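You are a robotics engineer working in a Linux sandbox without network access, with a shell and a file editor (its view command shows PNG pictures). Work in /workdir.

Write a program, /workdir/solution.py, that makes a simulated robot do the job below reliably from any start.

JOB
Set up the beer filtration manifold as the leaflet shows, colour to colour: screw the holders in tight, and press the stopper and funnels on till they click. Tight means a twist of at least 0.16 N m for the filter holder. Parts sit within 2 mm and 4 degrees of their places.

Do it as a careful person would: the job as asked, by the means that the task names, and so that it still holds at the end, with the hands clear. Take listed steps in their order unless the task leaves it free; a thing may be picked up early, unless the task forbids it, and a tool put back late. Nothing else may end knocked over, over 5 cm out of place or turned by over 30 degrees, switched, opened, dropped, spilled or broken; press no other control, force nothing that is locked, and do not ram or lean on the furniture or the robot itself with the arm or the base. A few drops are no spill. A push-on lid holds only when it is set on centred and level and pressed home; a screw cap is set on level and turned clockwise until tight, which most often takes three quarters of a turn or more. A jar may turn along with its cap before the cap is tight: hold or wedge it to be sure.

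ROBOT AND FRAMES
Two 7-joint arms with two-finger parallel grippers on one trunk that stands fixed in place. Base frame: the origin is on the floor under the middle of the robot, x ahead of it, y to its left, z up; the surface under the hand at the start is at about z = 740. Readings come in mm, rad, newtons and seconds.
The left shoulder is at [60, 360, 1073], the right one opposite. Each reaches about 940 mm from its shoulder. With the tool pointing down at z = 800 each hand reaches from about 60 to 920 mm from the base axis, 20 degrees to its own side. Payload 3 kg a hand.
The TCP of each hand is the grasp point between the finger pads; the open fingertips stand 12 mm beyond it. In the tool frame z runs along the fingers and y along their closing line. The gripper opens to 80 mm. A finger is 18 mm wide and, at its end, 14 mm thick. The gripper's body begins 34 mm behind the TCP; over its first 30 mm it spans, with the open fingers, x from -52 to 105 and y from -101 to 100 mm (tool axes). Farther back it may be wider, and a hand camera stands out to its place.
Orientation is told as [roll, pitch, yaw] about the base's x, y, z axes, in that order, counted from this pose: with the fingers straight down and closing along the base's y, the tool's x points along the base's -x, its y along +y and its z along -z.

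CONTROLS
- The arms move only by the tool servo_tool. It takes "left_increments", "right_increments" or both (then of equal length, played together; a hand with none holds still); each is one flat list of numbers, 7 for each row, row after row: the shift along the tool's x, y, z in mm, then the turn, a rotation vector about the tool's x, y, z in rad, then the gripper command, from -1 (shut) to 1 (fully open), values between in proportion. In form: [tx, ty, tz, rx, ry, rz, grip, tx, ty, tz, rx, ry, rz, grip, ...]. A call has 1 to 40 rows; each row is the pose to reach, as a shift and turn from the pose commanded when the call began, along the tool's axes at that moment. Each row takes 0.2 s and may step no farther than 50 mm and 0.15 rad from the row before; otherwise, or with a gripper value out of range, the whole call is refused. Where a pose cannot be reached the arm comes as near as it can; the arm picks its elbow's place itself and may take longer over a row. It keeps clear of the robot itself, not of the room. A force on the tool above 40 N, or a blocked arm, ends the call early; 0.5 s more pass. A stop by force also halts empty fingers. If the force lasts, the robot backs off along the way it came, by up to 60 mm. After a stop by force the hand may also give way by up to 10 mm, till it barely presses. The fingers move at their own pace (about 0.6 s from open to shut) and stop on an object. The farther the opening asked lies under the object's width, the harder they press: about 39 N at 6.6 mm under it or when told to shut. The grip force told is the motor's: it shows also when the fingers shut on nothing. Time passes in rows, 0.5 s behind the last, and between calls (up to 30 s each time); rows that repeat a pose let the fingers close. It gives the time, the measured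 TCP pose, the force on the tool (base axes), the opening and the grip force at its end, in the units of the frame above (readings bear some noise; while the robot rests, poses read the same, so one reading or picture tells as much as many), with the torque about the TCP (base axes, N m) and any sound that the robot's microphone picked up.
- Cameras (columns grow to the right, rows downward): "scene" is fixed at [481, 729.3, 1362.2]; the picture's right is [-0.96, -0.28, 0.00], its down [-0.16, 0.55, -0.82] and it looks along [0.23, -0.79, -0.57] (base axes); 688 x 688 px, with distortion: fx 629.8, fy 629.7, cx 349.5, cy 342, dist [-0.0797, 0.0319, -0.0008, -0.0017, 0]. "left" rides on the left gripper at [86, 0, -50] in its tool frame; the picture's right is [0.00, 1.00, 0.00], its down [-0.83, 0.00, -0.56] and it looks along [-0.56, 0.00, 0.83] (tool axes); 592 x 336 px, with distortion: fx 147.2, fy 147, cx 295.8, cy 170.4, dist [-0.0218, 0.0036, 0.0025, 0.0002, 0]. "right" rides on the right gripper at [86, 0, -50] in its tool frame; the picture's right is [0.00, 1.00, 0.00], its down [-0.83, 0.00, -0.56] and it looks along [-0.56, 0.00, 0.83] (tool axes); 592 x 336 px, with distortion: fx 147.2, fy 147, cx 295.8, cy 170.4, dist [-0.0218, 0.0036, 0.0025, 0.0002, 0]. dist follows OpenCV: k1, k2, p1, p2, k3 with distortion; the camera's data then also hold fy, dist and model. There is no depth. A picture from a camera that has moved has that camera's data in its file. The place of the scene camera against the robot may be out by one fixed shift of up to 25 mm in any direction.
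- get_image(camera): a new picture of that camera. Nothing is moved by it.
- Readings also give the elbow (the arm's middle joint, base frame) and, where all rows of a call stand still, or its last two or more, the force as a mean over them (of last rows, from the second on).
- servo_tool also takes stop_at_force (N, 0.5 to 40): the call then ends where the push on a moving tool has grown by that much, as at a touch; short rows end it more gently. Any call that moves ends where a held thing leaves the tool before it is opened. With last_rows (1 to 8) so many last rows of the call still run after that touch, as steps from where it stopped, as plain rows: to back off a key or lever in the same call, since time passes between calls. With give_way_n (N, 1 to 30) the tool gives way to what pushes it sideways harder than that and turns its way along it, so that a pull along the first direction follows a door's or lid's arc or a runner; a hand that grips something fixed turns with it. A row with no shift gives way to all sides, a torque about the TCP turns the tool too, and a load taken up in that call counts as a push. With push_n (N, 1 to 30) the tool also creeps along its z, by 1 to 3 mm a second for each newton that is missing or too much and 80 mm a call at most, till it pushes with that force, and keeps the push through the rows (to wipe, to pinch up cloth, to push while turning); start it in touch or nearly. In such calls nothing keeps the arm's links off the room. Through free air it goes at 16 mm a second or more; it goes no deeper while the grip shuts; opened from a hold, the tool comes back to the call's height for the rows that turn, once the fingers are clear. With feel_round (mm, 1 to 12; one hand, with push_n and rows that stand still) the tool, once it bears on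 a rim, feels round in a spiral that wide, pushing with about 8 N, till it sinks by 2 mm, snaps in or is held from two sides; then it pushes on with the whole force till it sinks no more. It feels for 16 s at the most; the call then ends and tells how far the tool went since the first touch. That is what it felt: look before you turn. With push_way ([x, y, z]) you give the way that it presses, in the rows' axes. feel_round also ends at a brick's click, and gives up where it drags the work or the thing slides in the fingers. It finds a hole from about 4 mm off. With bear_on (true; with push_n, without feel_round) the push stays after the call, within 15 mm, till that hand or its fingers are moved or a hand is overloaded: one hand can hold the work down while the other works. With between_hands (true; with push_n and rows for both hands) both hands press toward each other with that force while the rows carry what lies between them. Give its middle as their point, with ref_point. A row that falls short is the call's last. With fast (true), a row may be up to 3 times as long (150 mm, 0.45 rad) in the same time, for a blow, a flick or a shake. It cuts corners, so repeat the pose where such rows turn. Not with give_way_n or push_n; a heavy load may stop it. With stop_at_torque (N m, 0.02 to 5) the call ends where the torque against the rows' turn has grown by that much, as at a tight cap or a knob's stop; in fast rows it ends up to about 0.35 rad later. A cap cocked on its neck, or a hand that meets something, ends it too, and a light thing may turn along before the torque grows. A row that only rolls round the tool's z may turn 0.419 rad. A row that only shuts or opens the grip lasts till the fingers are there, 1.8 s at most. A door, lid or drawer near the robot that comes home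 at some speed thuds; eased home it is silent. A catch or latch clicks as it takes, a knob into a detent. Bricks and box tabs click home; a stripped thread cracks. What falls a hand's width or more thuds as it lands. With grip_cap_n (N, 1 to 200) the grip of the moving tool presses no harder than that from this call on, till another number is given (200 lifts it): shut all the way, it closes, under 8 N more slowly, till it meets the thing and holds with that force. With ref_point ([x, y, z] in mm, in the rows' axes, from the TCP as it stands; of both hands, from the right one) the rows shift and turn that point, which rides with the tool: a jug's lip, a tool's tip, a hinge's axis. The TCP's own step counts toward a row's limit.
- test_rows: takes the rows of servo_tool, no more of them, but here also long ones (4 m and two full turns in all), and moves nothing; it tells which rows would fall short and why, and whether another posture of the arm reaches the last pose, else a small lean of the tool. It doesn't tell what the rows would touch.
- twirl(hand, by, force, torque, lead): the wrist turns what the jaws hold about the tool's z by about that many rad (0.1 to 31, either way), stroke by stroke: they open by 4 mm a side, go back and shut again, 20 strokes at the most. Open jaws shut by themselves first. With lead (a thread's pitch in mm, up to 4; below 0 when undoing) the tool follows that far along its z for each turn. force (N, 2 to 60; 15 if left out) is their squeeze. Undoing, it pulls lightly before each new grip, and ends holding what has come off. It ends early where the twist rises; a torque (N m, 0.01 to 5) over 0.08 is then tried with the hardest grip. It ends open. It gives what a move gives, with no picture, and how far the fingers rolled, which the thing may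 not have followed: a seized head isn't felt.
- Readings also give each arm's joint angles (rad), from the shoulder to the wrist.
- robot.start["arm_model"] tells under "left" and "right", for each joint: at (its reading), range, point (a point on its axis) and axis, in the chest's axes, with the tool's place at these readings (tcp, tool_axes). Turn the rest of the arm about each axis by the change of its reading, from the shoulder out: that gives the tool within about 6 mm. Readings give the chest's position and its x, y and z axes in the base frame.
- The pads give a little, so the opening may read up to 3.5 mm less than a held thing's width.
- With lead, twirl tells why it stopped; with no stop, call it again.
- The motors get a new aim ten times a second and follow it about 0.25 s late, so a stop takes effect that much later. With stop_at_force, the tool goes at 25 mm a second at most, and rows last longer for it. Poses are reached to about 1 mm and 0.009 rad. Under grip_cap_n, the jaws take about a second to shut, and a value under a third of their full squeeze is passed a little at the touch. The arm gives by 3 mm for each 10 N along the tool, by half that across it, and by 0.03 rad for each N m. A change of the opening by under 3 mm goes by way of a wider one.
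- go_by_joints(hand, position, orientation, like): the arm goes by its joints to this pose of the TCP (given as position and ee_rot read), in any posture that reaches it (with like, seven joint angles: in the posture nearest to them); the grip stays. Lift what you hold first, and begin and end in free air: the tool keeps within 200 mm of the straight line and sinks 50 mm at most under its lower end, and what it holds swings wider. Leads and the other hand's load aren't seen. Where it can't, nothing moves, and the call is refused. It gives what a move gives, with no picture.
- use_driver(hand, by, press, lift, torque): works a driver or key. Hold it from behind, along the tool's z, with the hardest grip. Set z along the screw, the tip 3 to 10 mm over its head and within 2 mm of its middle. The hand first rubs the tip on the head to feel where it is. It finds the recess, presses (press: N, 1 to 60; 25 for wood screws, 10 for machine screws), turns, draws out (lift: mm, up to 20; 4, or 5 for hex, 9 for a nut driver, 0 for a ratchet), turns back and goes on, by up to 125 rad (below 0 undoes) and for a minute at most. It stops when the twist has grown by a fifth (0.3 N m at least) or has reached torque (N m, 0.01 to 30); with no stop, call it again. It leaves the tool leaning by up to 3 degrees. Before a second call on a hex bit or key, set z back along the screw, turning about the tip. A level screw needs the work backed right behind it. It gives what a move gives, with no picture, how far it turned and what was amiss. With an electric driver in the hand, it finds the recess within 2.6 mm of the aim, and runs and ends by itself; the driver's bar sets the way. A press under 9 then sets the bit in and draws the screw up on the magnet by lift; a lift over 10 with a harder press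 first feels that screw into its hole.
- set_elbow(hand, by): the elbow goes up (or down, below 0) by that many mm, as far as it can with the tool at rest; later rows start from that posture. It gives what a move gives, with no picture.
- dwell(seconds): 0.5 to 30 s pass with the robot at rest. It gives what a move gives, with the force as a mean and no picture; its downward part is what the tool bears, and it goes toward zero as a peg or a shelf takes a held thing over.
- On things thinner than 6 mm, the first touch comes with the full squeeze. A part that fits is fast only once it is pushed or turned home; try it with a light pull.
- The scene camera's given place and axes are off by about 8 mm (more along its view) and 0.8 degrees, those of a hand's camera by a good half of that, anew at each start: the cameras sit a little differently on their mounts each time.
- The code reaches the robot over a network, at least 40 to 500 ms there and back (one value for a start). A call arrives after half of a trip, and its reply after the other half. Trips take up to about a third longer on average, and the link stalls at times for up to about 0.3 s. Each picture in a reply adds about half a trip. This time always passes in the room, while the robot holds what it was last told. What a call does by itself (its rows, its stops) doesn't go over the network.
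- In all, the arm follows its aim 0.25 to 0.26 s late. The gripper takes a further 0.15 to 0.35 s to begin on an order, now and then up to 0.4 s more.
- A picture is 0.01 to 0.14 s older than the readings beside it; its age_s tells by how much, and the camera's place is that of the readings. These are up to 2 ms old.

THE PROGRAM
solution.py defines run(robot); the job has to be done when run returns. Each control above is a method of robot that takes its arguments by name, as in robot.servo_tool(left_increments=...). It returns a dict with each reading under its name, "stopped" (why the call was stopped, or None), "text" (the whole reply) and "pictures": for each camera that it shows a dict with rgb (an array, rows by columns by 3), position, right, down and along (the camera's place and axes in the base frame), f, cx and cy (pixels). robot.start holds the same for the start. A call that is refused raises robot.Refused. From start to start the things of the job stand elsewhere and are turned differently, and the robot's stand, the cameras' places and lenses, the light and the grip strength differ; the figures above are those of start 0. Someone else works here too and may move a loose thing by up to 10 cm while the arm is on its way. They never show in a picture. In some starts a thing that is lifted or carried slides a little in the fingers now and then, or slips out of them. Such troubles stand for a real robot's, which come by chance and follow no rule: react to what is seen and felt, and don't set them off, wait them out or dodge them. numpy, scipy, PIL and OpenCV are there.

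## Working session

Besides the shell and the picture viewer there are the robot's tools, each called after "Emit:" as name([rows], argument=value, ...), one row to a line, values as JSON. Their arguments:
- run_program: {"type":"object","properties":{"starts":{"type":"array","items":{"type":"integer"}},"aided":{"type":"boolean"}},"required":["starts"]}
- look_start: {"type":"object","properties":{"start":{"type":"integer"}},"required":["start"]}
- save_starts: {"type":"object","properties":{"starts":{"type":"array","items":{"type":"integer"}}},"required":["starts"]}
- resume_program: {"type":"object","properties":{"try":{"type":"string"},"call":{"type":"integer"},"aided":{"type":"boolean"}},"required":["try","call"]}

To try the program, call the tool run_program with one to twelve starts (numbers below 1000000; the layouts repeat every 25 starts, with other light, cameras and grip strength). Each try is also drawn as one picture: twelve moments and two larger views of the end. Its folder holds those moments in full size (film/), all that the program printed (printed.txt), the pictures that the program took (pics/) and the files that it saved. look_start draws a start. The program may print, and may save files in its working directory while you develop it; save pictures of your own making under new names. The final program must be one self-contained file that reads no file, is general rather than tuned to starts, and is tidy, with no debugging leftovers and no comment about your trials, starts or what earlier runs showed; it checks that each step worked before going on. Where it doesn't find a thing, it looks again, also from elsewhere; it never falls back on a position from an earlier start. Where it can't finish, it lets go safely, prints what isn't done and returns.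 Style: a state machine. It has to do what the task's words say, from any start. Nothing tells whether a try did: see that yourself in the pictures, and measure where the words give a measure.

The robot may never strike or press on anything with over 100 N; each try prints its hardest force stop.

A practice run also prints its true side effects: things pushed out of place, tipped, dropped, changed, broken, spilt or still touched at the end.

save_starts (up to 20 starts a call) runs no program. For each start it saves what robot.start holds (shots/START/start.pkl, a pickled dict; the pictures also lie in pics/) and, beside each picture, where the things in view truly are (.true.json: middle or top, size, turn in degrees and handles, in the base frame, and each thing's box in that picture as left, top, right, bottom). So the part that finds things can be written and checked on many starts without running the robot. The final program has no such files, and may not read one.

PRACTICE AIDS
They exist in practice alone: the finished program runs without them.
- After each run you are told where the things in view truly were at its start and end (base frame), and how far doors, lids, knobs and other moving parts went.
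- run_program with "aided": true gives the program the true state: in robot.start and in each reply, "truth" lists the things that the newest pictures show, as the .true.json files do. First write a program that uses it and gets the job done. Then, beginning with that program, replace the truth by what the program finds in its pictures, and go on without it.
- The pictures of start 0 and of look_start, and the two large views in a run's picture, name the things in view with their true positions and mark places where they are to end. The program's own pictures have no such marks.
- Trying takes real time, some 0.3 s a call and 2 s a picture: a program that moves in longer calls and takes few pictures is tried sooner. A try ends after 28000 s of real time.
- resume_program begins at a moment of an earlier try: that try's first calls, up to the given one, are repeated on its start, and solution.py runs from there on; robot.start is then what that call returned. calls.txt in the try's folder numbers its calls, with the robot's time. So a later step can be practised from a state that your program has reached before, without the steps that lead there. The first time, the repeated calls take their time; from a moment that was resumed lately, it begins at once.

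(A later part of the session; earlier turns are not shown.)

```bash
cd /workdir && cat src/a_model.py src/b_sight.py
```

```text
"""Sets up the beer filtration manifold as its leaflet shows.

The order is: holders, stopper, sintered discs, gaskets, funnels, lids. Lengths are in mm and
angles in rad, in the robot's base frame. Every part is round and is told by the middle of its top.
"""
from collections import namedtuple
from contextlib import suppress
from functools import cached_property
from itertools import chain, islice, product

import cv2
import numpy as np
from scipy.optimize import differential_evolution, least_squares
from scipy.spatial.transform import Rotation

# ---------------------------------------------------------------------------- the things

BENCH = 740.0
PORT_TOP = BENCH + 72
PORTS = {"red": -95.0, "black": 0.0, "blue": 95.0}  # places along the manifold
STEEP = 0.7
UP = np.array([0.0, 0.0, 1.0])

# A circle round a thing's axis, z above its top. Its arc is in degrees from the side that faces
# the camera. A Look shows a colour there ("own": the thing's colour code); across an Edge the
# channel falls outward by about that step.
Look = namedtuple("Look", "r z arc colour")
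Edge = namedtuple("Edge", "r z arc channel step")
ROUND, NEAR, FAR = (0, 180), (0, 70), (110, 180)

# rest and home: the top's height over the bench before and after fitting; entry: how far over home the
# part first meets its seat. width and depth: what the fingers take hold of, and how far under the top their
# tips go; pat: their opening to press on the top. squeeze and press are in N; lean is the tool's most tilt.
# A kind that can topple has a body: cylinders from the top down, each as (radius, lower end, colour);
# band: how far under the top the middle of its own colour is.
Kind = namedtuple("Kind", "name radius height rest home entry width depth pat squeeze press lean looks edges body band",
                  defaults=[None, 0])

PORT_LOOKS = [Look(18.5, -11, (0, 50), "own"), Look(15.3, 0, ROUND, "grey"), Look(6, -3, ROUND, "dim")]
PORT_EDGES = [Edge(12.5, -2.6, ROUND, "light", -0.25)]

HOLDER = Kind("holder", 23, 46, 52, 100, 18, 46, 15, 24, 200, 6, 0.35,
              [Look(23, -19, (0, 50), "own"), Look(19, 0, ROUND, "grey"), Look(10, -2, ROUND, "grey"),
               Look(28, -28, NEAR, "white")],
              [Edge(3.6, -2.7, ROUND, "light", -0.25), Edge(18.4, -1.0, FAR, "light", -0.3)],
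              [(22.5, -11, "grey"), (23, -28, "own"), (12, -46, "grey")], 19)
STOPPER = Kind("stopper", 16, 30, 30, 88, 14, 32, 12, 3, 200, 22, 0.35,
               [Look(11, 0, ROUND, "black"), Look(16, -9, NEAR, "black"), Look(23, -3, (70, 180), "bench")],
               [Edge(15.7, -0.6, (55, 180), "light", -0.25)],
               [(16, -16, "own"), (11, -30, "own")], 13)
DISC = Kind("disc", 17.5, 7.5, 20.5, 104.6, 3, 35, 5.2, 3, 14, 5, 0.2,
            [Look(15, -1, ROUND, "mottled"), Look(10, -1, ROUND, "mottled"), Look(29, -4, ROUND, "plain")],
            [Edge(17.6, -0.7, (95, 180), "backing", -0.2), Edge(17.8, -6.0, (0, 85), "backing", -0.2)])
GASKET = Kind("gasket", 22.5, 5, 18, 105, 5, 45, 6, 38, 14, 5, 0.2,
              [Look(20.3, -2, ROUND, "orange"), Look(9, -2, ROUND, "uncoloured")],
              [Edge(22.3, -0.1, (95, 180), "warm", 0.35), Edge(22.5, -3.5, (0, 85), "warm", 0.35),
               Edge(18.4, -4, (95, 180), "warm", -0.3), Edge(18, -0.8, (0, 85), "warm", -0.35)])
FUNNEL = Kind("funnel", 28, 78, 78, 171, 12, 53, 17, 38, 200, 22, 0.35,
              [Look(28, -69, NEAR, "own"), Look(26.5, -35, NEAR, "grey"), Look(23, -1, ROUND, "grey"),
               Look(36, -78, NEAR, "bench")],
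              [Edge(27, -0.9, ROUND, "light", 0.17), Edge(24.2, -1, ROUND, "light", -0.15)],
              [(26.5, -60, "grey"), (28, -78, "own")], 69)
LID = Kind("lid", 28, 25, 25, 189, 7, 13.5, 11, 3, 200, 8, 0.5,
           [Look(23, -14.5, ROUND, "white"), Look(13, -14.5, ROUND, "white"), Look(35, -16, ROUND, "bench")],
           [Edge(27.8, -14.6, (95, 180), "light", 0.3), Edge(28.1, -16.6, (0, 85), "light", 0.3)])

STEPS = [(HOLDER, "blue"), (HOLDER, "red"), (STOPPER, "black"), (DISC, "blue"), (DISC, "red"),
         (GASKET, "blue"), (GASKET, "red"), (FUNNEL, "blue"), (FUNNEL, "red"), (LID, "blue"), (LID, "red")]
PLAINEST_FIRST = (HOLDER, FUNNEL, GASKET, DISC, STOPPER, LID)
COLOUR_CODED = (HOLDER, FUNNEL)
CLICKING = (STOPPER, FUNNEL)
LAID_ON = (DISC, GASKET, LID)  # held by their weight alone
ON_STANDS = (HOLDER, DISC, GASKET)  # on the socket block or on the drying board's rails
PLAIN_MATCH = {"disc": 0.25, "gasket": 0.28, "lid": 0.5}  # a match this good leaves no doubt
THREAD = 6  # how far a holder screws down
TIGHT = 0.24  # N m


class Part:
    """A part of the kit. Its top is None while its place isn't known; its port is set once it is fitted."""

    def __init__(self, kind, colour=None):
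        self.kind, self.colour = kind, colour
        self.top = self.port = None
        self.axis = UP  # None while it may lie at any height and slant
        self.last_seen = self.stand = None
        self.fallen = False
        self.ruled_out = []  # places where it was looked for in vain
        self.drags = []  # where it was dragged from, and which way

    def __str__(self):
        return f"{self.colour} {self.kind.name}" if self.colour else self.kind.name

    def suits(self, kind, colour):
        return self.kind is kind and self.colour in (None, colour)

    def lose(self):
        if self.top is not None:
            self.last_seen, self.top = self.top, None

    def doubt(self):
        """Keeps of the part's pose only a point to look at: its top, or one over its colour if it has toppled."""
        if self.top is not None:
            self.top = self.last_seen = self.top + (self.kind.radius * UP - self.kind.band * self.axis if self.toppled else 0)
        self.fallen, self.axis, self.port = True, None, None

    @property
    def toppled(self):
        return self.axis is not None and self.axis[2] < 0.8

    @property
    def upside_down(self):
        return self.toppled and self.axis[2] < -0.8

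    @property
    def tilts(self):
        """The tilts of the tool against the part's axis that are worth trying to take it as it is, the best first."""
        if self.toppled:
            return list(np.outer(np.arccos(self.axis[2]) + np.array([0, -0.3, 0.3]), (-1, 1)).ravel())
        return [tilt for tilt in (0, -0.1, 0.1, -0.2, 0.2, -0.35, 0.35, -0.5, 0.5) if abs(tilt) <= self.kind.lean]

    @property
    def turns(self):
        """The axes to give a toppled part, with the tool's tilts against them: nearer upright, or else as it lies."""
        as_it_lies = np.array([np.hypot(*self.axis[:2]), 0, self.axis[2]]), self.tilts
        if self.upside_down:
            return [(unit(np.array([1, 0, -0.2])), (-2.3, 2.6)), as_it_lies]
        return [(UP, np.outer(np.arange(0.4, 1.25, 0.1), (-1, 1)).ravel()), as_it_lies]

    @property
    def depth(self):
        """A part that has left its stand leaves no room for the fingertips under it."""
        if self.upside_down:
            return max(self.kind.depth, self.kind.height - 24)
        return min(self.kind.depth, self.kind.height - 1.3) if self.fallen else self.kind.depth

    @property
    def crest(self):
        """The point to press on to drag the part."""
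        if self.toppled and not self.upside_down:
            return self.top - self.axis * self.kind.height * 0.4 + self.kind.radius * UP
        return self.top + self.kind.height * UP * self.upside_down

    @property
    def post(self):
        return np.r_[self.crest[:2], self.kind.radius + self.toppled * self.kind.height / 4, self.crest[2] + 5 * self.toppled]

    def strikes(self, spot):
        """How often the part was looked for in vain at this spot."""
        return sum(np.linalg.norm(spot[:2] - place[:2]) < 15 for place in self.ruled_out)


# ---------------------------------------------------------------------------- geometry

def unit(v):
    return v / np.maximum(np.linalg.norm(v, axis=-1, keepdims=True), 1e-9)


def soft(x):
    """A soft step from 0 at x = -1 to 1 at x = 1."""
    return np.clip(0.5 + 0.5 * x, 0, 1)


def lattice(*axes):
    return np.stack(np.meshgrid(*axes, indexing="ij"), -1).reshape(-1, len(axes)).astype(float)


def spokes(angles):
    """Level unit vectors at these headings."""
    return np.stack([np.cos(angles), np.sin(angles), np.zeros_like(angles)], -1)


def heading(v):
    return np.arctan2(v[..., 1], v[..., 0])


def arc_angles(arc, count):
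    half = np.radians(arc[0] + (np.arange(count) + 0.5) * (arc[1] - arc[0]) / count)
    return np.r_[-half, half]


def tool_axes(yaw, tilt, roll=0.0):
    return Rotation.from_euler("xyz", [roll, tilt, yaw]).as_matrix() * [-1, 1, -1]


def upright_frame(axis):
    """The least turn that takes the vertical to this axis."""
    return Rotation.align_vectors([axis], [UP])[0].as_matrix()


def rest_height(kind, slant):
    """How high the middle of a part's top is over the ground that it rests on with its axis at this slant."""
    body = kind.body or [(kind.radius, -kind.height, None)]
    rims = [(radius, z) for (radius, lower, _), (_, upper, _) in zip(body, [(0, 0, 0), *body]) for z in (upper, lower)]
    return (np.stack([np.sin(slant), -np.cos(slant)], -1) @ np.transpose(rims)).max(-1)


def gaps(points, posts):
    """How far each point is from the nearest of the posts: upright cylinders (x, y, radius, top)."""
    low, high = points.min(0), points.max(0)
    margin = posts[:, 2:3] + 30
    near = ((posts[:, :2] > low[:2] - margin) & (posts[:, :2] < high[:2] + margin)).all(1)
    posts = posts[near & (posts[:, 3] > low[2] - 30)]
    beside = np.hypot(points[:, :1] - posts[:, 0], points[:, 1:2] - posts[:, 1]) - posts[:, 2]
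    return np.maximum(beside, points[:, 2:] - posts[:, 3]).min(1, initial=30.0)


def room(spots, posts):
    """How far each spot is from the nearest of the posts, seen from above."""
    return (np.linalg.norm(spots[..., None, :2] - posts[:, :2], axis=-1) - posts[:, 2]).min(-1)


def finger_outline(width, side):
    """The corners of one finger's pad and of its link, in the tool frame."""
    inner = side * width / 2
    pad = lattice((-9, 9), (inner, inner + side * 14), (12, -7))
    return pad, np.vstack([pad[1::2], lattice((-11, 11), (inner + side * 18, inner + side * 38), (-34,))])


def hand_outline(width):
    """Points on the underside of the gripper, its camera and the wrist, in the tool frame."""
    across = np.linspace(-102, 102, 18)
    pieces = [lattice((-21, 0, 21), across, (-34,)), lattice((-25, 25), across, (-62,)),
              lattice((-30, 30), across, (-95,)), lattice((-52, -40), (-16, 0, 16), (-47, -82)),
              lattice((72, 90, 110), (-14, 14), (-44, -84)), lattice((40, 55), (-7, 7), (-70,)),
              lattice((-25, 25), (65, 88), (-108,))]
    ring = spokes(np.linspace(0, 2 * np.pi, 16, endpoint=False))
    pieces += [radius * ring - back * UP for radius, back in [(48, 108), (50, 145), (54, 180), (54, 215), (50, 250)]]
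    for side in (-1, 1):
        pad, link = finger_outline(width, side)
        pieces += [pad, (pad[:4] + pad[4:]) / 2, (link[:4] + link[4:]) / 2]
    return np.vstack(pieces)


def grip_offset(depth, tilt, toppled):
    """Where a part's top lies in the frame of a tool that holds it this deep, tilted against the part's axis."""
    up = tool_axes(0, tilt)[2]
    if toppled:
        return 4 * UP + depth * up
    tip = np.array([-np.clip(17 * up[0], -5, 5), 0, 12])
    return tip + up * (depth - (9 - abs(tip[0])) * abs(up[0]))


# ---------------------------------------------------------------------------- seeing

def camera_axes(shot):
    u, _, v = np.linalg.svd(np.column_stack([shot["right"], shot["down"], shot["along"]]))
    return u @ v


class Mount:
    """Where a hand's camera really sits: its shift from the TCP and its turn, in its given axes."""

    def __init__(self, shot, tcp):
        self.given = np.r_[(shot["position"] - tcp) @ camera_axes(shot), 0, 0, 0]
        self.adopt(self.given)

    def adopt(self, values):
        self.shift, self.turn = values[:3], Rotation.from_rotvec(values[3:6]).as_matrix()

    def calibrate(self, sightings, middle, bearing):
        """Makes sightings (picture, place along the manifold, point) agree; gives the manifold's middle and bearing."""
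        pictures, places, points = zip(*sightings)
        rays = np.array([unit((point - pic.origin) @ pic.axes) for pic, point in zip(pictures, points)])
        tcps, axes = np.array([pic.tcp for pic in pictures]), np.array([pic.given_axes for pic in pictures])
        start = np.r_[self.given, middle, bearing]
        spread = np.r_[np.repeat([6, 0.008], 3), 20, 20, 0.1]

        def misfit(x):
            self.adopt(x)
            marks = np.r_[x[6:8], 0] + np.outer(places, spokes(x[8])) + np.array(points) * UP
            seen = (np.einsum("ni,nij->nj", marks - tcps, axes) - self.shift) @ self.turn
            return np.r_[(unit(seen) - rays).ravel() / 0.001, (x - start) / spread]

        best = least_squares(misfit, start, loss="soft_l1", x_scale=spread).x
        self.adopt(best)
        return best[6:8], best[8], np.median(abs(misfit(best)[:-9]))


class Picture:
    """A hand camera's picture. Its colours are told against the green of the bench."""

    def __init__(self, shot, mount, tcp, tool, width):
        self.shot, self.mount, self.given_axes = shot, mount, camera_axes(shot)
        self.tcp, self.tool, self.width = tcp, tool, width

    @property
    def origin(self):
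        return self.tcp + self.given_axes @ self.mount.shift

    @property
    def axes(self):
        return self.given_axes @ self.mount.turn

    @cached_property
    def maps(self):
        rgb = cv2.GaussianBlur(self.shot["rgb"].astype(np.float32), (0, 0), 0.6)
        log = np.log(rgb + 6)
        tone = np.dstack([log[..., 0] - log[..., 1], log[..., 2] - log[..., 1], log.mean(2)])
        bench = np.median(tone[(tone[..., 0] < -0.06) & (tone[..., 1] < 0.03) & (tone[..., 2] > 3.4)], axis=0)
        red, blue, light = np.moveaxis(tone - bench, 2, 0)
        greyness, tint = 0.87 * red + 0.49 * blue, np.hypot(red - 0.16, blue - 0.09)
        uncoloured = soft((0.33 - tint) / 0.06)
        black = uncoloured * soft((-0.75 - light) / 0.15)
        grey = soft((0.22 - tint) / 0.05) * soft((greyness - 0.085) / 0.03) * (1 - black)
        shade = cv2.dilate(light, np.ones((15, 15))) - light
        mottled = grey * soft((shade - 0.27) / 0.12)
        green = soft((0.085 - greyness) / 0.03) * soft((0.16 - np.hypot(red, blue)) / 0.04) * (1 - black)
        backing = cv2.morphologyEx(light, cv2.MORPH_OPEN, cv2.getStructuringElement(cv2.MORPH_ELLIPSE, (5, 5))) + 0.4 * green
        return {"light": rgb.mean(2) / np.exp(bench[2]), "warm": (rgb[..., 0] - rgb[..., 2]) / np.exp(bench[2]),
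                "bench": green, "backing": backing, "grey": grey, "white": grey * soft((light + 0.1) / 0.12), "black": black,
                "rubber": uncoloured * soft((greyness - 0.08) / 0.03) * soft((-0.45 - light) / 0.15),
< truncated lines 313-454 >
...+ [False]) for name in ("own", "grey"))

    def pose(x, y, lift, bearing, slant):
        level = spokes(bearing) * np.sin(slant)[..., None]
        top = np.stack([spot[0] + x, spot[1] + y, BENCH + lift + rest_height(kind, slant)], -1) + level * kind.band
        return top, level + np.cos(slant)[..., None] * UP

    def cost(x):
        hits = first_hits(kind.body, origins, rays, *map(np.float32, pose(*x)))
        both = is_own[hits] @ own
        overlap = both / (is_own[hits].sum(1) + own.sum() - both + 5)
        return 0.01 * np.sqrt(x[2]) - overlap * (0.3 + 0.7 * (is_grey[hits] @ grey + 1) / (is_grey[hits].sum(1) + 1))

    fits = [differential_evolution(cost, [(-reach, reach), (-reach, reach), (0, 30), bearings, slants], popsize=12,
                                   maxiter=40, tol=0, seed=0, polish=False, updating="deferred", vectorized=True)
            for bearings, slants in [((-4, 4), (0, 0.8)), ((-2, 2), (0.8, 2.3)), ((1, 5), (0.8, 2.3)), ((-4, 4), (2.3, np.pi))]]
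    best = min(fits, key=lambda fit: fit.fun)
    if passes > 1 and np.linalg.norm(best.x[:2]) > reach / 2:
        return fit_body(pictures, part, spot[:2] + best.x[:2], posts, passes - 1)
    return -best.fun, *pose(*best.x)


def make_out(pictures, part, posts):
    """The agreement, top and axis of a part that may have fallen, from close pictures of it."""
    kind, top = part.kind, part.top
    if kind.body and top[2] < PORT_TOP + 15:
        agreement, end, axis = fit_body(pictures, part, top, posts)
        if agreement > 0.4 and axis[2] < 0.8:
            return agreement, end, -UP if axis[2] < -0.96 else axis
        if agreement > 0.3:
            top = end
    agreement, top, axis = find_pose(pictures, kind.edges, top, posts)
    return agreement * (top[2] > BENCH + kind.height - 3), top, axis


def locate(pictures, looks, colour, z, area, posts=(), slack=0):
    """The likeliest tops at height z within the area (x0, x1, y0, y1), as (score, top), the best first."""
    cell = 4
    xs, ys = np.arange(*area[:2], cell), np.arange(*area[2:], cell)
    tops = lattice(xs, ys, (z,)).reshape(len(xs), len(ys), 3)
    veils = [pic.veil(posts) for pic in pictures]
    total, weights, hints = np.zeros((3, len(xs), len(ys)))
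    for pic, veil in zip(pictures, veils):
        plane = pic.sample(pic.maps[colour if looks[0].colour == "own" else looks[0].colour] + veil, tops + looks[0].z * UP)
        hints += cv2.dilate(np.uint8(plane > 0.5), np.ones((2 * int((looks[0].r + slack) / cell) + 3,) * 2))
    live = hints >= min(2, len(pictures))
    if not live.any():
        return []
    for pic, veil in zip(pictures, veils):
        score, weight = np.zeros((2, len(xs), len(ys)))
        score[live], weight[live] = pic.likeness(looks, colour, tops[live], veil)
        total += weight * cv2.dilate(score * (weight > 0.03), np.ones((2 * (slack // cell) + 1,) * 2))
        weights += weight
    total = cv2.GaussianBlur(total / (weights + 0.15), (0, 0), 0.6 + slack / 8)
    found = []
    while len(found) < 12 and total.max() > 0.12:
        top = tops[np.unravel_index(total.argmax(), total.shape)]
        found.append((total.max(), top))
        total[np.linalg.norm(tops - top, axis=2) < 36] = 0
    return found


class Bench:
    """What is known to stand on the bench."""

    AREA = (220, 960, -680, 680)

    def __init__(self):
        self.middle = self.bearing = None
        self.parts = [Part(kind, colour if kind in COLOUR_CODED else None) for kind, colour in STEPS]
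        self.leaflet = np.zeros((0, 4))

    @property
    def along(self):
        return spokes(self.bearing)[:2]

    @property
    def back(self):
        """The level direction across the manifold, away from the robot."""
        across = np.array([self.along[1], -self.along[0]])
        return across * np.sign(across[0])

    def over(self, port, z):
        return np.r_[self.middle + PORTS[port] * self.along, z]

    def manifold(self):
        rows = [(s, 0, 17, 50) for s in np.linspace(-114, 114, 20)]
        rows += [(s, 0, 19, PORT_TOP - BENCH) for s in PORTS.values()]
        rows += [(s, t, 10, 60) for s in (-122, 122) for t in (-14, 0, 14)]
        rows += [(s, t, 13, 6) for s in (-110, 110) for t in (-40, -25, 25, 40)]
        rows += [(s, 0, 8, 42) for s in (-156, -146, -136, 134)]
        s, t, radius, height = np.array(rows, float).T
        return np.column_stack([self.middle + np.outer(s, self.along) + np.outer(t, self.back), radius, BENCH + height])

    @property
    def loose(self):
        return [part for part in self.parts if not part.port]

    def things(self, without=()):
        """The manifold and the parts as posts."""
        return np.vstack([self.manifold(), *(part.post for part in self.parts if part.top is not None and part not in without)])

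    def beside(self, part):
        """The things that might hide the part: those that aren't under it."""
        posts = self.things(without=[part])
        under = (np.linalg.norm(posts[:, :2] - part.top[:2], axis=1) < 8) | (posts[:, 3] < part.top[2] - 10)
        return posts[~under]

    def stands(self):
        """The socket block and the drying board with its rails as posts, told from the parts that they bore."""
        holders, discs, gaskets = ([part.stand for part in self.parts if part.kind is kind and part.stand is not None]
                                   for kind in ON_STANDS)
        posts = [(*place, 43, BENCH + 24) for place in holders]
        if discs and len(gaskets) == 2:
            across = unit(gaskets[1] - gaskets[0])
            along = np.array([across[1], -across[0]])
            along *= np.sign(along @ (discs[0] - gaskets[0]))
            board, rails = lattice(np.linspace(-27, 97, 9), np.linspace(-72, 72, 10)), lattice(np.arange(-27, 98, 5), (-42, 42))
            for places, radius, height in [(board, 11, 2.5), (rails, 6, 9.5)]:
                posts += [(*place, radius, BENCH + height) for place in np.mean(gaskets, 0) + places @ [along, across]]
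        return np.array(posts).reshape(-1, 4)

    def posts(self, without=()):
        """All that the hand has to keep clear of."""
        return np.vstack([self.things(without), self.stands(), self.leaflet])

    def free_spots(self, part, axis=UP):
        """Places in front of the manifold for the part's top, to set it down with this axis; the best first."""
        offsets = lattice(np.arange(-300, 301, 30), (-130, -165, -200))
        spots = self.middle + offsets @ [self.along, self.back]
        free = room(spots, self.posts(without=[part]))
        order = np.argsort(0.1 * np.linalg.norm(spots - part.top[:2], axis=1) - np.minimum(free, 110))
        z, middle = BENCH + rest_height(part.kind, np.arccos(axis[2])), axis[:2] * part.kind.height / 2
        return [np.r_[spots[k] + middle, z] for k in order[:12] if free[k] > part.kind.radius + 20]

    def ways_out(self, part):
        """Level shifts on which the part passes what is round it; those that end most in the open first."""
        posts, spine = self.posts(without=[part]), part.top - np.outer((0.25, 0.75), part.kind.height * part.axis)
        posts = posts[posts[:, 3] > part.top[2] - rest_height(part.kind, np.arccos(part.axis[2])) - 1.5]
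        lengths = (25, 45, 70, 110, 160, 220) if part.toppled else (25, 45, 70)
        shifts = np.vstack([length * spokes(np.arange(24) * np.pi / 12) for length in lengths])
        free = np.min([room(point + np.linspace(0, 1, 12)[:, None, None] * shifts, posts) for point in spine], 0)
        passable = free.min(0) > min(free[0, 0], part.kind.radius) - 3
        ends = part.crest + shifts
        passable &= (abs((ends[:, :2] - self.middle) @ self.back) < 210) & (abs((ends[:, :2] - self.middle) @ self.along) < 480)
        for start, way in part.drags:
            if np.linalg.norm((start - part.crest)[:2]) < 12:
                passable &= unit(shifts) @ way < 0.9
        return [shifts[k] for k in np.argsort(-free[-1] - 0.1 * room(ends, self.manifold())) if passable[k]]

    def find_ports(self, pictures):
        """Looks for a red and a blue port at the manifold's length from each other."""
        reds, blues = (locate(pictures, PORT_LOOKS, colour, PORT_TOP, self.AREA, slack=8) for colour in ("red", "blue"))
        pairs = [(a * b, red, blue) for (a, red), (b, blue) in product(reds, blues)
                 if abs(np.linalg.norm(red - blue) - (PORTS["blue"] - PORTS["red"])) < 20]
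        if pairs:
            _, red, blue = max(pairs, key=lambda pair: pair[0])
            self.middle, self.bearing = (red + blue)[:2] / 2, heading(blue - red)
        return bool(pairs)

    def calibrate(self, pictures):
        """Fits one hand's camera mount and the manifold's place to close pictures of the ports."""
        for reach, count in [(18, 1), (12, 2), (8, 3), (8, len(pictures)), (2, len(pictures))]:
            sightings, misfit = [], np.inf
            for pic, port in product(pictures[:count], PORTS):
                top, share = pic.fit(PORT_EDGES, self.over(port, PORT_TOP), reach)
                if share > 0.55 and unit(pic.origin - top)[2] > STEEP:
                    sightings.append((pic, PORTS[port], top + PORT_EDGES[0].z * UP))
            if sightings:
                self.middle, self.bearing, misfit = pictures[0].mount.calibrate(sightings, self.middle, self.bearing)
        return len(sightings) >= 8 and misfit < 1.5

    def find_part(self, part, pictures):
        """Sets the top of a part that shows in these pictures."""
        kind, others = part.kind, self.things()
        area = (*self.AREA[:2], self.middle[1] - 580, self.middle[1] + 580)
        hiding = others if kind in ON_STANDS or part.fallen else np.vstack([others, self.stands()])
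        if part.fallen and kind.body:
            patch = [Look(4, 0, ROUND, part.colour or "rubber")]
            for _, spot in locate(pictures, patch, None, BENCH + 25, area, hiding, 8)[:6]:
                if self.could_be(part, spot, others):
                    agreement, top, axis = fit_body(nearest(pictures, spot), part, spot, others)
                    if agreement > 0.35 and self.could_be(part, top - kind.band * axis, others):
                        part.top, part.axis = top, axis
                        return part.doubt()
                    part.ruled_out.append(spot)
        z = BENCH + ((kind.rest + kind.height) / 2 if part.fallen else kind.rest)
        found = [(score, top) for score, top in locate(pictures, kind.looks, part.colour, z, area, hiding, 4 * part.fallen)
                 if score > 0.25 and self.could_be(part, top, others)]
        if part.last_seen is not None:
            found.sort(key=lambda pair: np.linalg.norm(pair[1] - part.last_seen) / 1000 - pair[0])
            if kind in LAID_ON:
                return self.confirm(part, pictures, found[:4], others)
        if found:
            self.settle(part, found[0][1])

    def confirm(self, part, pictures, found, others):
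        """Takes that of the likely tops where the part's edges show best; the more pictures, the less will do."""
        best, chosen = PLAIN_MATCH[part.kind.name] * (1.1 - 0.06 * len(pictures)), None
        for score, spot in found:
            agreement, top, _ = find_pose(nearest(pictures, spot), part.kind.edges, spot, others)
            match = score * agreement - np.linalg.norm((top - part.last_seen)[:2]) / 3000
            if match > best and np.linalg.norm(top - spot) < 22 and self.could_be(part, top, others):
                best, chosen = match, top
        if chosen is None:
            return
        if part.fallen or abs(chosen[2] - BENCH - part.kind.rest) > 8:
            part.top, part.axis, part.fallen = chosen, None, True
        else:
            self.settle(part, np.r_[chosen[:2], BENCH + part.kind.rest])

    def could_be(self, part, spot, others):
        """Whether the part may be at this spot, for all that is known."""
        foot = np.array([[*spot[:2], BENCH]])
        if gaps(foot, others)[0] < part.kind.radius - 12 and not (part.fallen and gaps(foot + 10 * UP, others)[0] > -5):
            return False
        twins = [other.top for other in self.loose if other.kind is part.kind and other.top is not None and other is not part]
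        if any(np.linalg.norm((spot - top)[:2]) < 20 for top in twins):
            return False
        if part.last_seen is not None:
            return part.strikes(spot) < 2 and gaps(foot + 25 * UP, self.leaflet)[0] > 0
        gaskets = [other.stand for other in self.parts if other.kind is GASKET and other.stand is not None]
        return part.kind is not DISC or any(abs(np.linalg.norm(spot[:2] - place) - 70) < 15 for place in gaskets)

    def settle(self, part, top):
        part.top = top
        if part.kind in ON_STANDS and not part.fallen:
            part.stand = top[:2]

    def take_stock(self, pictures):
        """Looks in these pictures for each part whose place isn't known; gives those still missing."""
        for part in sorted(self.parts, key=lambda part: (part.fallen, PLAINEST_FIRST.index(part.kind))):
            if part.top is None:
                self.find_part(part, pictures)
        return [part for part in self.parts if part.top is None]

    def update(self, pic, but):
        """Corrects the places of the loose parts that the picture shows closely, and forgets those that are gone."""
        for part in self.loose:
            if part is but or part.fallen or part.top is None or np.linalg.norm(pic.origin - part.top) > 220:
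                continue
            others = self.beside(part)
            top, share = pic.fit(part.kind.edges, part.top, 6, others)
            (score,), (weight,) = pic.likeness(part.kind.looks, part.colour, top[None], pic.veil(others))
            if weight > 0.6 and share > 0.6:
                self.settle(part, top)
            elif weight > 0.6 and share < 0.2 and score < 0.1:
                part.lose()

    def find_leaflet(self, pictures):
        """Models the wide pale patch behind the manifold as a slope that rises from its front edge."""
        cell = 12
        behind, beside = np.arange(40, 440, cell), np.arange(-480, 480, cell)
        places = self.middle + lattice(behind, beside) @ np.array([self.back, self.along])
        points = np.column_stack([places, np.full(len(places), BENCH)]).reshape(len(behind), -1, 3)
        bench, pale = np.zeros((2, *points.shape[:2]))
        for pic in pictures:
            veil = pic.veil(np.vstack([self.things(), self.stands()]))
            bench += np.nan_to_num(pic.sample(pic.maps["bench"] + veil, points))
            pale += np.nan_to_num(pic.sample(pic.maps["grey"] + veil, points))
        patch = cv2.morphologyEx(np.uint8(pale > 2 * bench + 0.5), cv2.MORPH_OPEN, np.ones((5, 9)))
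        rise = np.cumsum(np.maximum.accumulate(patch, axis=0), axis=0).ravel() * cell * 1.45
        self.leaflet = np.column_stack([places, np.full(len(places), 0.75 * cell), BENCH + np.minimum(rise, 300)])[rise > 0]
```

```bash
cd /workdir && sed -n 1,215p src/b_sight.py
```

```text
# ---------------------------------------------------------------------------- seeing

def camera_axes(shot):
    u, _, v = np.linalg.svd(np.column_stack([shot["right"], shot["down"], shot["along"]]))
    return u @ v


class Mount:
    """Where a hand's camera really sits: its shift from the TCP and its turn, in its given axes."""

    def __init__(self, shot, tcp):
        self.given = np.r_[(shot["position"] - tcp) @ camera_axes(shot), 0, 0, 0]
        self.adopt(self.given)

    def adopt(self, values):
        self.shift, self.turn = values[:3], Rotation.from_rotvec(values[3:6]).as_matrix()

    def calibrate(self, sightings, middle, bearing):
        """Makes sightings (picture, place along the manifold, point) agree; gives the manifold's middle and bearing."""
        pictures, places, points = zip(*sightings)
        rays = np.array([unit((point - pic.origin) @ pic.axes) for pic, point in zip(pictures, points)])
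        tcps, axes = np.array([pic.tcp for pic in pictures]), np.array([pic.given_axes for pic in pictures])
        start = np.r_[self.given, middle, bearing]
        spread = np.r_[np.repeat([6, 0.008], 3), 20, 20, 0.1]

        def misfit(x):
            self.adopt(x)
            marks = np.r_[x[6:8], 0] + np.outer(places, spokes(x[8])) + np.array(points) * UP
            seen = (np.einsum("ni,nij->nj", marks - tcps, axes) - self.shift) @ self.turn
            return np.r_[(unit(seen) - rays).ravel() / 0.001, (x - start) / spread]

        best = least_squares(misfit, start, loss="soft_l1", x_scale=spread).x
        self.adopt(best)
        return best[6:8], best[8], np.median(abs(misfit(best)[:-9]))


class Picture:
    """A hand camera's picture. Its colours are told against the green of the bench."""

    def __init__(self, shot, mount, tcp, tool, width):
        self.shot, self.mount, self.given_axes = shot, mount, camera_axes(shot)
        self.tcp, self.tool, self.width = tcp, tool, width

    @property
    def origin(self):
        return self.tcp + self.given_axes @ self.mount.shift

    @property
    def axes(self):
        return self.given_axes @ self.mount.turn

    @cached_property
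    def maps(self):
        rgb = cv2.GaussianBlur(self.shot["rgb"].astype(np.float32), (0, 0), 0.6)
        log = np.log(rgb + 6)
        tone = np.dstack([log[..., 0] - log[..., 1], log[..., 2] - log[..., 1], log.mean(2)])
        bench = np.median(tone[(tone[..., 0] < -0.06) & (tone[..., 1] < 0.03) & (tone[..., 2] > 3.4)], axis=0)
        red, blue, light = np.moveaxis(tone - bench, 2, 0)
        greyness, tint = 0.87 * red + 0.49 * blue, np.hypot(red - 0.16, blue - 0.09)
        uncoloured = soft((0.33 - tint) / 0.06)
        black = uncoloured * soft((-0.75 - light) / 0.15)
        grey = soft((0.22 - tint) / 0.05) * soft((greyness - 0.085) / 0.03) * (1 - black)
        shade = cv2.dilate(light, np.ones((15, 15))) - light
        mottled = grey * soft((shade - 0.27) / 0.12)
        green = soft((0.085 - greyness) / 0.03) * soft((0.16 - np.hypot(red, blue)) / 0.04) * (1 - black)
        backing = cv2.morphologyEx(light, cv2.MORPH_OPEN, cv2.getStructuringElement(cv2.MORPH_ELLIPSE, (5, 5))) + 0.4 * green
        return {"light": rgb.mean(2) / np.exp(bench[2]), "warm": (rgb[..., 0] - rgb[..., 2]) / np.exp(bench[2]),
                "bench": green, "backing": backing, "grey": grey, "white": grey * soft((light + 0.1) / 0.12), "black": black,
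                "rubber": uncoloured * soft((greyness - 0.08) / 0.03) * soft((-0.45 - light) / 0.15),
                "dim": soft((shade - 0.3) / 0.1), "uncoloured": uncoloured,
                "mottled": mottled, "plain": uncoloured * (1 - mottled) * (1 - black),
                "red": soft((red - 0.55) / 0.15) * soft((blue + 0.2) / 0.1), "blue": soft((blue - red - 0.45) / 0.2),
                "orange": soft((-0.2 - blue) / 0.15) * soft((red - 0.3) / 0.1)}

    def project(self, points):
        x, y, z = np.float32(self.axes.T @ (points - self.origin).reshape(-1, 3).T)
        depth = np.maximum(z, 0.3 * np.sqrt(x * x + y * y) + 1e-6)
        x, y = x / depth, y / depth
        k1, k2, p1, p2, k3 = map(float, self.shot["dist"])
        r2 = x * x + y * y
        gain = 1 + r2 * (k1 + r2 * (k2 + r2 * k3)) + 2 * (p1 * y + p2 * x)
        pixels = [self.shot["f"] * (x * gain + p2 * r2) + self.shot["cx"], self.shot["fy"] * (y * gain + p1 * r2) + self.shot["cy"]]
        return np.float32(np.stack(pixels, -1)).reshape(*points.shape[:-1], 2)

    def veil(self, posts=()):
        """An image that is NaN where the hand or one of the posts shows, and 0 elsewhere."""
        hand = [lattice((-21, 21), (-104, 104), (-34, -48)), *finger_outline(self.width, 1), *finger_outline(self.width, -1)]
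        outlines = [self.project(self.tcp + piece @ self.tool.T) for piece in hand]
        if len(posts):
            circle = spokes(np.linspace(0, 2 * np.pi, 14, endpoint=False))
            tops = posts[:, None, [0, 1, 3]] + posts[:, None, 2:3] * circle
            feet = tops * [1, 1, 0] + BENCH * UP
            outlines += list(self.project(np.hstack([tops, feet])))
        covered = np.zeros(self.shot["rgb"].shape[:2], np.uint8)
        for outline in outlines:
            cv2.fillConvexPoly(covered, cv2.convexHull(outline.round().astype(np.int32)), 1)
        return np.where(cv2.dilate(covered, np.ones((3, 3))), np.float32("nan"), np.float32(0))

    def sample(self, image, points):
        """The image's values at these points (rows of points), NaN outside it."""
        pixels = self.project(points).reshape(-1, points.shape[-2], 2)
        values = [cv2.remap(image, pixels[k:k + 30000], None, cv2.INTER_LINEAR, borderValue=np.nan)
                  for k in range(0, len(pixels), 30000)]
        return np.vstack(values).reshape(points.shape[:-1])

    def likeness(self, looks, colour, tops, veil):
        """How much a thing with these looks seems to stand at each of the tops, and how well it would show."""
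        sight = self.origin - tops
        weight = np.minimum(1, (250 / np.linalg.norm(sight, axis=1)) ** 2)
        if looks[0].colour == "own":
            weight *= np.hypot(sight[:, 0], sight[:, 1]) > looks[0].r + 0.25 * sight[:, 2]
        facing, score = np.exp(1j * heading(sight)), np.ones(len(tops))
        shares = []
        for look in looks:
            rim = look.r * facing[:, None] * np.exp(1j * arc_angles(look.arc, 6))
            points = tops[:, None] + np.stack([rim.real, rim.imag, np.full(rim.shape, look.z)], -1)
            values = self.sample(self.maps[colour if look.colour == "own" else look.colour] + veil, points)
            shown = np.isfinite(values).sum(1)
            score *= np.minimum(1, (np.nansum(values, 1) + 0.1) / (0.85 * shown + 0.1))
            shares.append(shown / values.shape[1])
        return score, weight * shares[0] * np.mean(shares, 0)

    def fit(self, edges, top, reach, posts=(), axis=UP):
        """Shifts a thing across its axis, by up to reach, onto its edges. Gives its top and the share that agrees."""
        frame, veil = upright_frame(axis), self.veil(posts)
        images = [self.maps[edge.channel] + veil for edge in edges]
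        span = max(0.7, 0.9 * np.linalg.norm(self.origin - top) / self.shot["f"])
        facing = heading((self.origin - top) @ frame)
        normals = [spokes(facing + arc_angles(edge.arc, (edge.arc[1] - edge.arc[0]) // 5)) for edge in edges]

        def contrast(shift, outward):
            steps = []
            for edge, normal, image in zip(edges, normals, images):
                inside, outside = (self.sample(image, top + (shift + edge.z * UP + (edge.r + outward + side) * normal) @ frame.T)
                                   for side in (-span, span))
                steps.append((inside - outside) / edge.step)
            return np.concatenate(steps, -1)

        shifts = lattice(*2 * [np.arange(-reach, reach + 0.1, 0.8)], (0,))
        top = top + frame @ shifts[np.nansum(np.tanh(contrast(shifts[:, None], 0)), 1).argmax()]
        design = np.vstack(normals) + UP
        outward = np.linspace(-1.6, 1.6, 17) * span
        for _ in range(2):
            profile = contrast(0, outward[:, None, None])
            shown = np.isfinite(profile).all(0)
            profile = np.where(shown, profile, 0)
            peak = np.maximum(profile - 0.7 * profile.max(0), 0) + 1e-9
            offset = outward @ peak / peak.sum(0)
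            trust = np.clip(profile.max(0), 0, 1) * (abs(outward[profile.argmax(0)]) < outward[-1])
            change = np.zeros(3)
            for _ in range(6):
                weight = trust / (1 + ((offset - design @ change) / (0.5 * span)) ** 2)
                change = np.linalg.solve(design.T @ (design * weight[:, None]) + np.diag([0.1, 0.1, 4]),
                                         design.T @ (weight * offset))
            top = top + frame[:, :2] @ change[:2]
        return top, weight.sum() / max(shown.sum(), 0.6 * len(shown))


def nearest(pictures, spot):
    return sorted(pictures, key=lambda pic: np.linalg.norm(pic.origin - spot))[:3]


def triangulate(pictures, edges, top, reach, posts, axis):
    """How well the pictures agree on a thing with this axis near top, and where its top is."""
    tops, shares = zip(*(pic.fit(edges, top, reach, posts, axis) for pic in pictures))
    rays = unit(np.array(tops) - [pic.origin for pic in pictures])
    across = [share ** 2 * (np.eye(3) - np.outer(ray, ray)) + 1e-4 * np.eye(3) for ray, share in zip(rays, shares)]
    top = np.linalg.solve(sum(across), sum(a @ t for a, t in zip(across, tops)))
    misses = np.linalg.norm(np.cross(tops - top, rays), axis=1)
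    return np.mean(shares / (1 + (misses / 2) ** 2)), top


def find_pose(pictures, edges, top, posts):
    """The agreement, top and axis of a thing near top that may lie at any height, slanted by up to 35 degrees."""
    slope, best = np.zeros(2), None
    for step, count, reach in [(0.22, 2, 14), (0.1, 1, 3), (0.05, 1, 2)]:
        slopes = slope + step * lattice(*2 * [np.arange(-count, count + 1)])
        trials = [(*triangulate(pictures, edges, top, reach, posts, unit(np.r_[s, 1])), s) for s in slopes]
        best, top, slope = max(trials, key=lambda trial: trial[0])
    return best, top, unit(np.r_[slope * (np.linalg.norm(slope) > 0.08), 1])


def first_hits(body, origins, rays, tops, axes):
    """For each pose of a body and each ray, the index of the cylinder that the ray meets first, or -1."""
    start = origins - tops[:, None]
    height, climb = np.einsum("nrj,nj->nr", start, axes), axes @ rays.T + 1e-6
    a, b, c = 1.0001 - climb ** 2, (start * rays).sum(2) - height * climb, (start ** 2).sum(2) - height ** 2
    entries, upper = [np.full(a.shape, 1e5)], 0
    for radius, lower, _ in body:
        half = np.sqrt(np.maximum(b * b - a * (c - radius ** 2), 0))
        ends = (upper - height) / climb, (lower - height) / climb
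        near, far = np.maximum((-b - half) / a, np.minimum(*ends)), np.minimum((half - b) / a, np.maximum(*ends))
        entries.append(np.where(near < far, near, np.inf))
        upper = lower
    return np.argmin(entries, 0) - 1


def fit_body(pictures, part, spot, posts, passes=3):
    """The agreement, top and axis of a part that may lie any way up, told from its patch of colour near this spot."""
    kind, reach = part.kind, 26
    spot = np.r_[spot[:2], BENCH + kind.radius]
    grid = lattice(*2 * [np.linspace(-1, 1, 36) * (reach + 0.7 * kind.height)])
    seen = []
    for pic in pictures:
        points, veil = spot + grid @ upright_frame(unit(pic.origin - spot))[:, :2].T, pic.veil(posts)
        colours = [pic.sample(pic.maps[name] + veil, points) for name in (part.colour or "rubber", "grey")]
        seen.append(np.column_stack([np.tile(pic.origin, (len(points), 1)), unit(points - pic.origin), *colours]))
    seen = np.float32(np.vstack(seen))
    seen = seen[np.isfinite(seen).all(1)]
    origins, rays, own, grey = seen[:, :3], seen[:, 3:6], seen[:, 6], seen[:, 7]
    is_own, is_grey = (np.array([colour == name for *_, colour in kind.body] + [False]) for name in ("own", "grey"))

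    def pose(x, y, lift, bearing, slant):
        level = spokes(bearing) * np.sin(slant)[..., None]
        top = np.stack([spot[0] + x, spot[1] + y, BENCH + lift + rest_height(kind, slant)], -1) + level * kind.band
```

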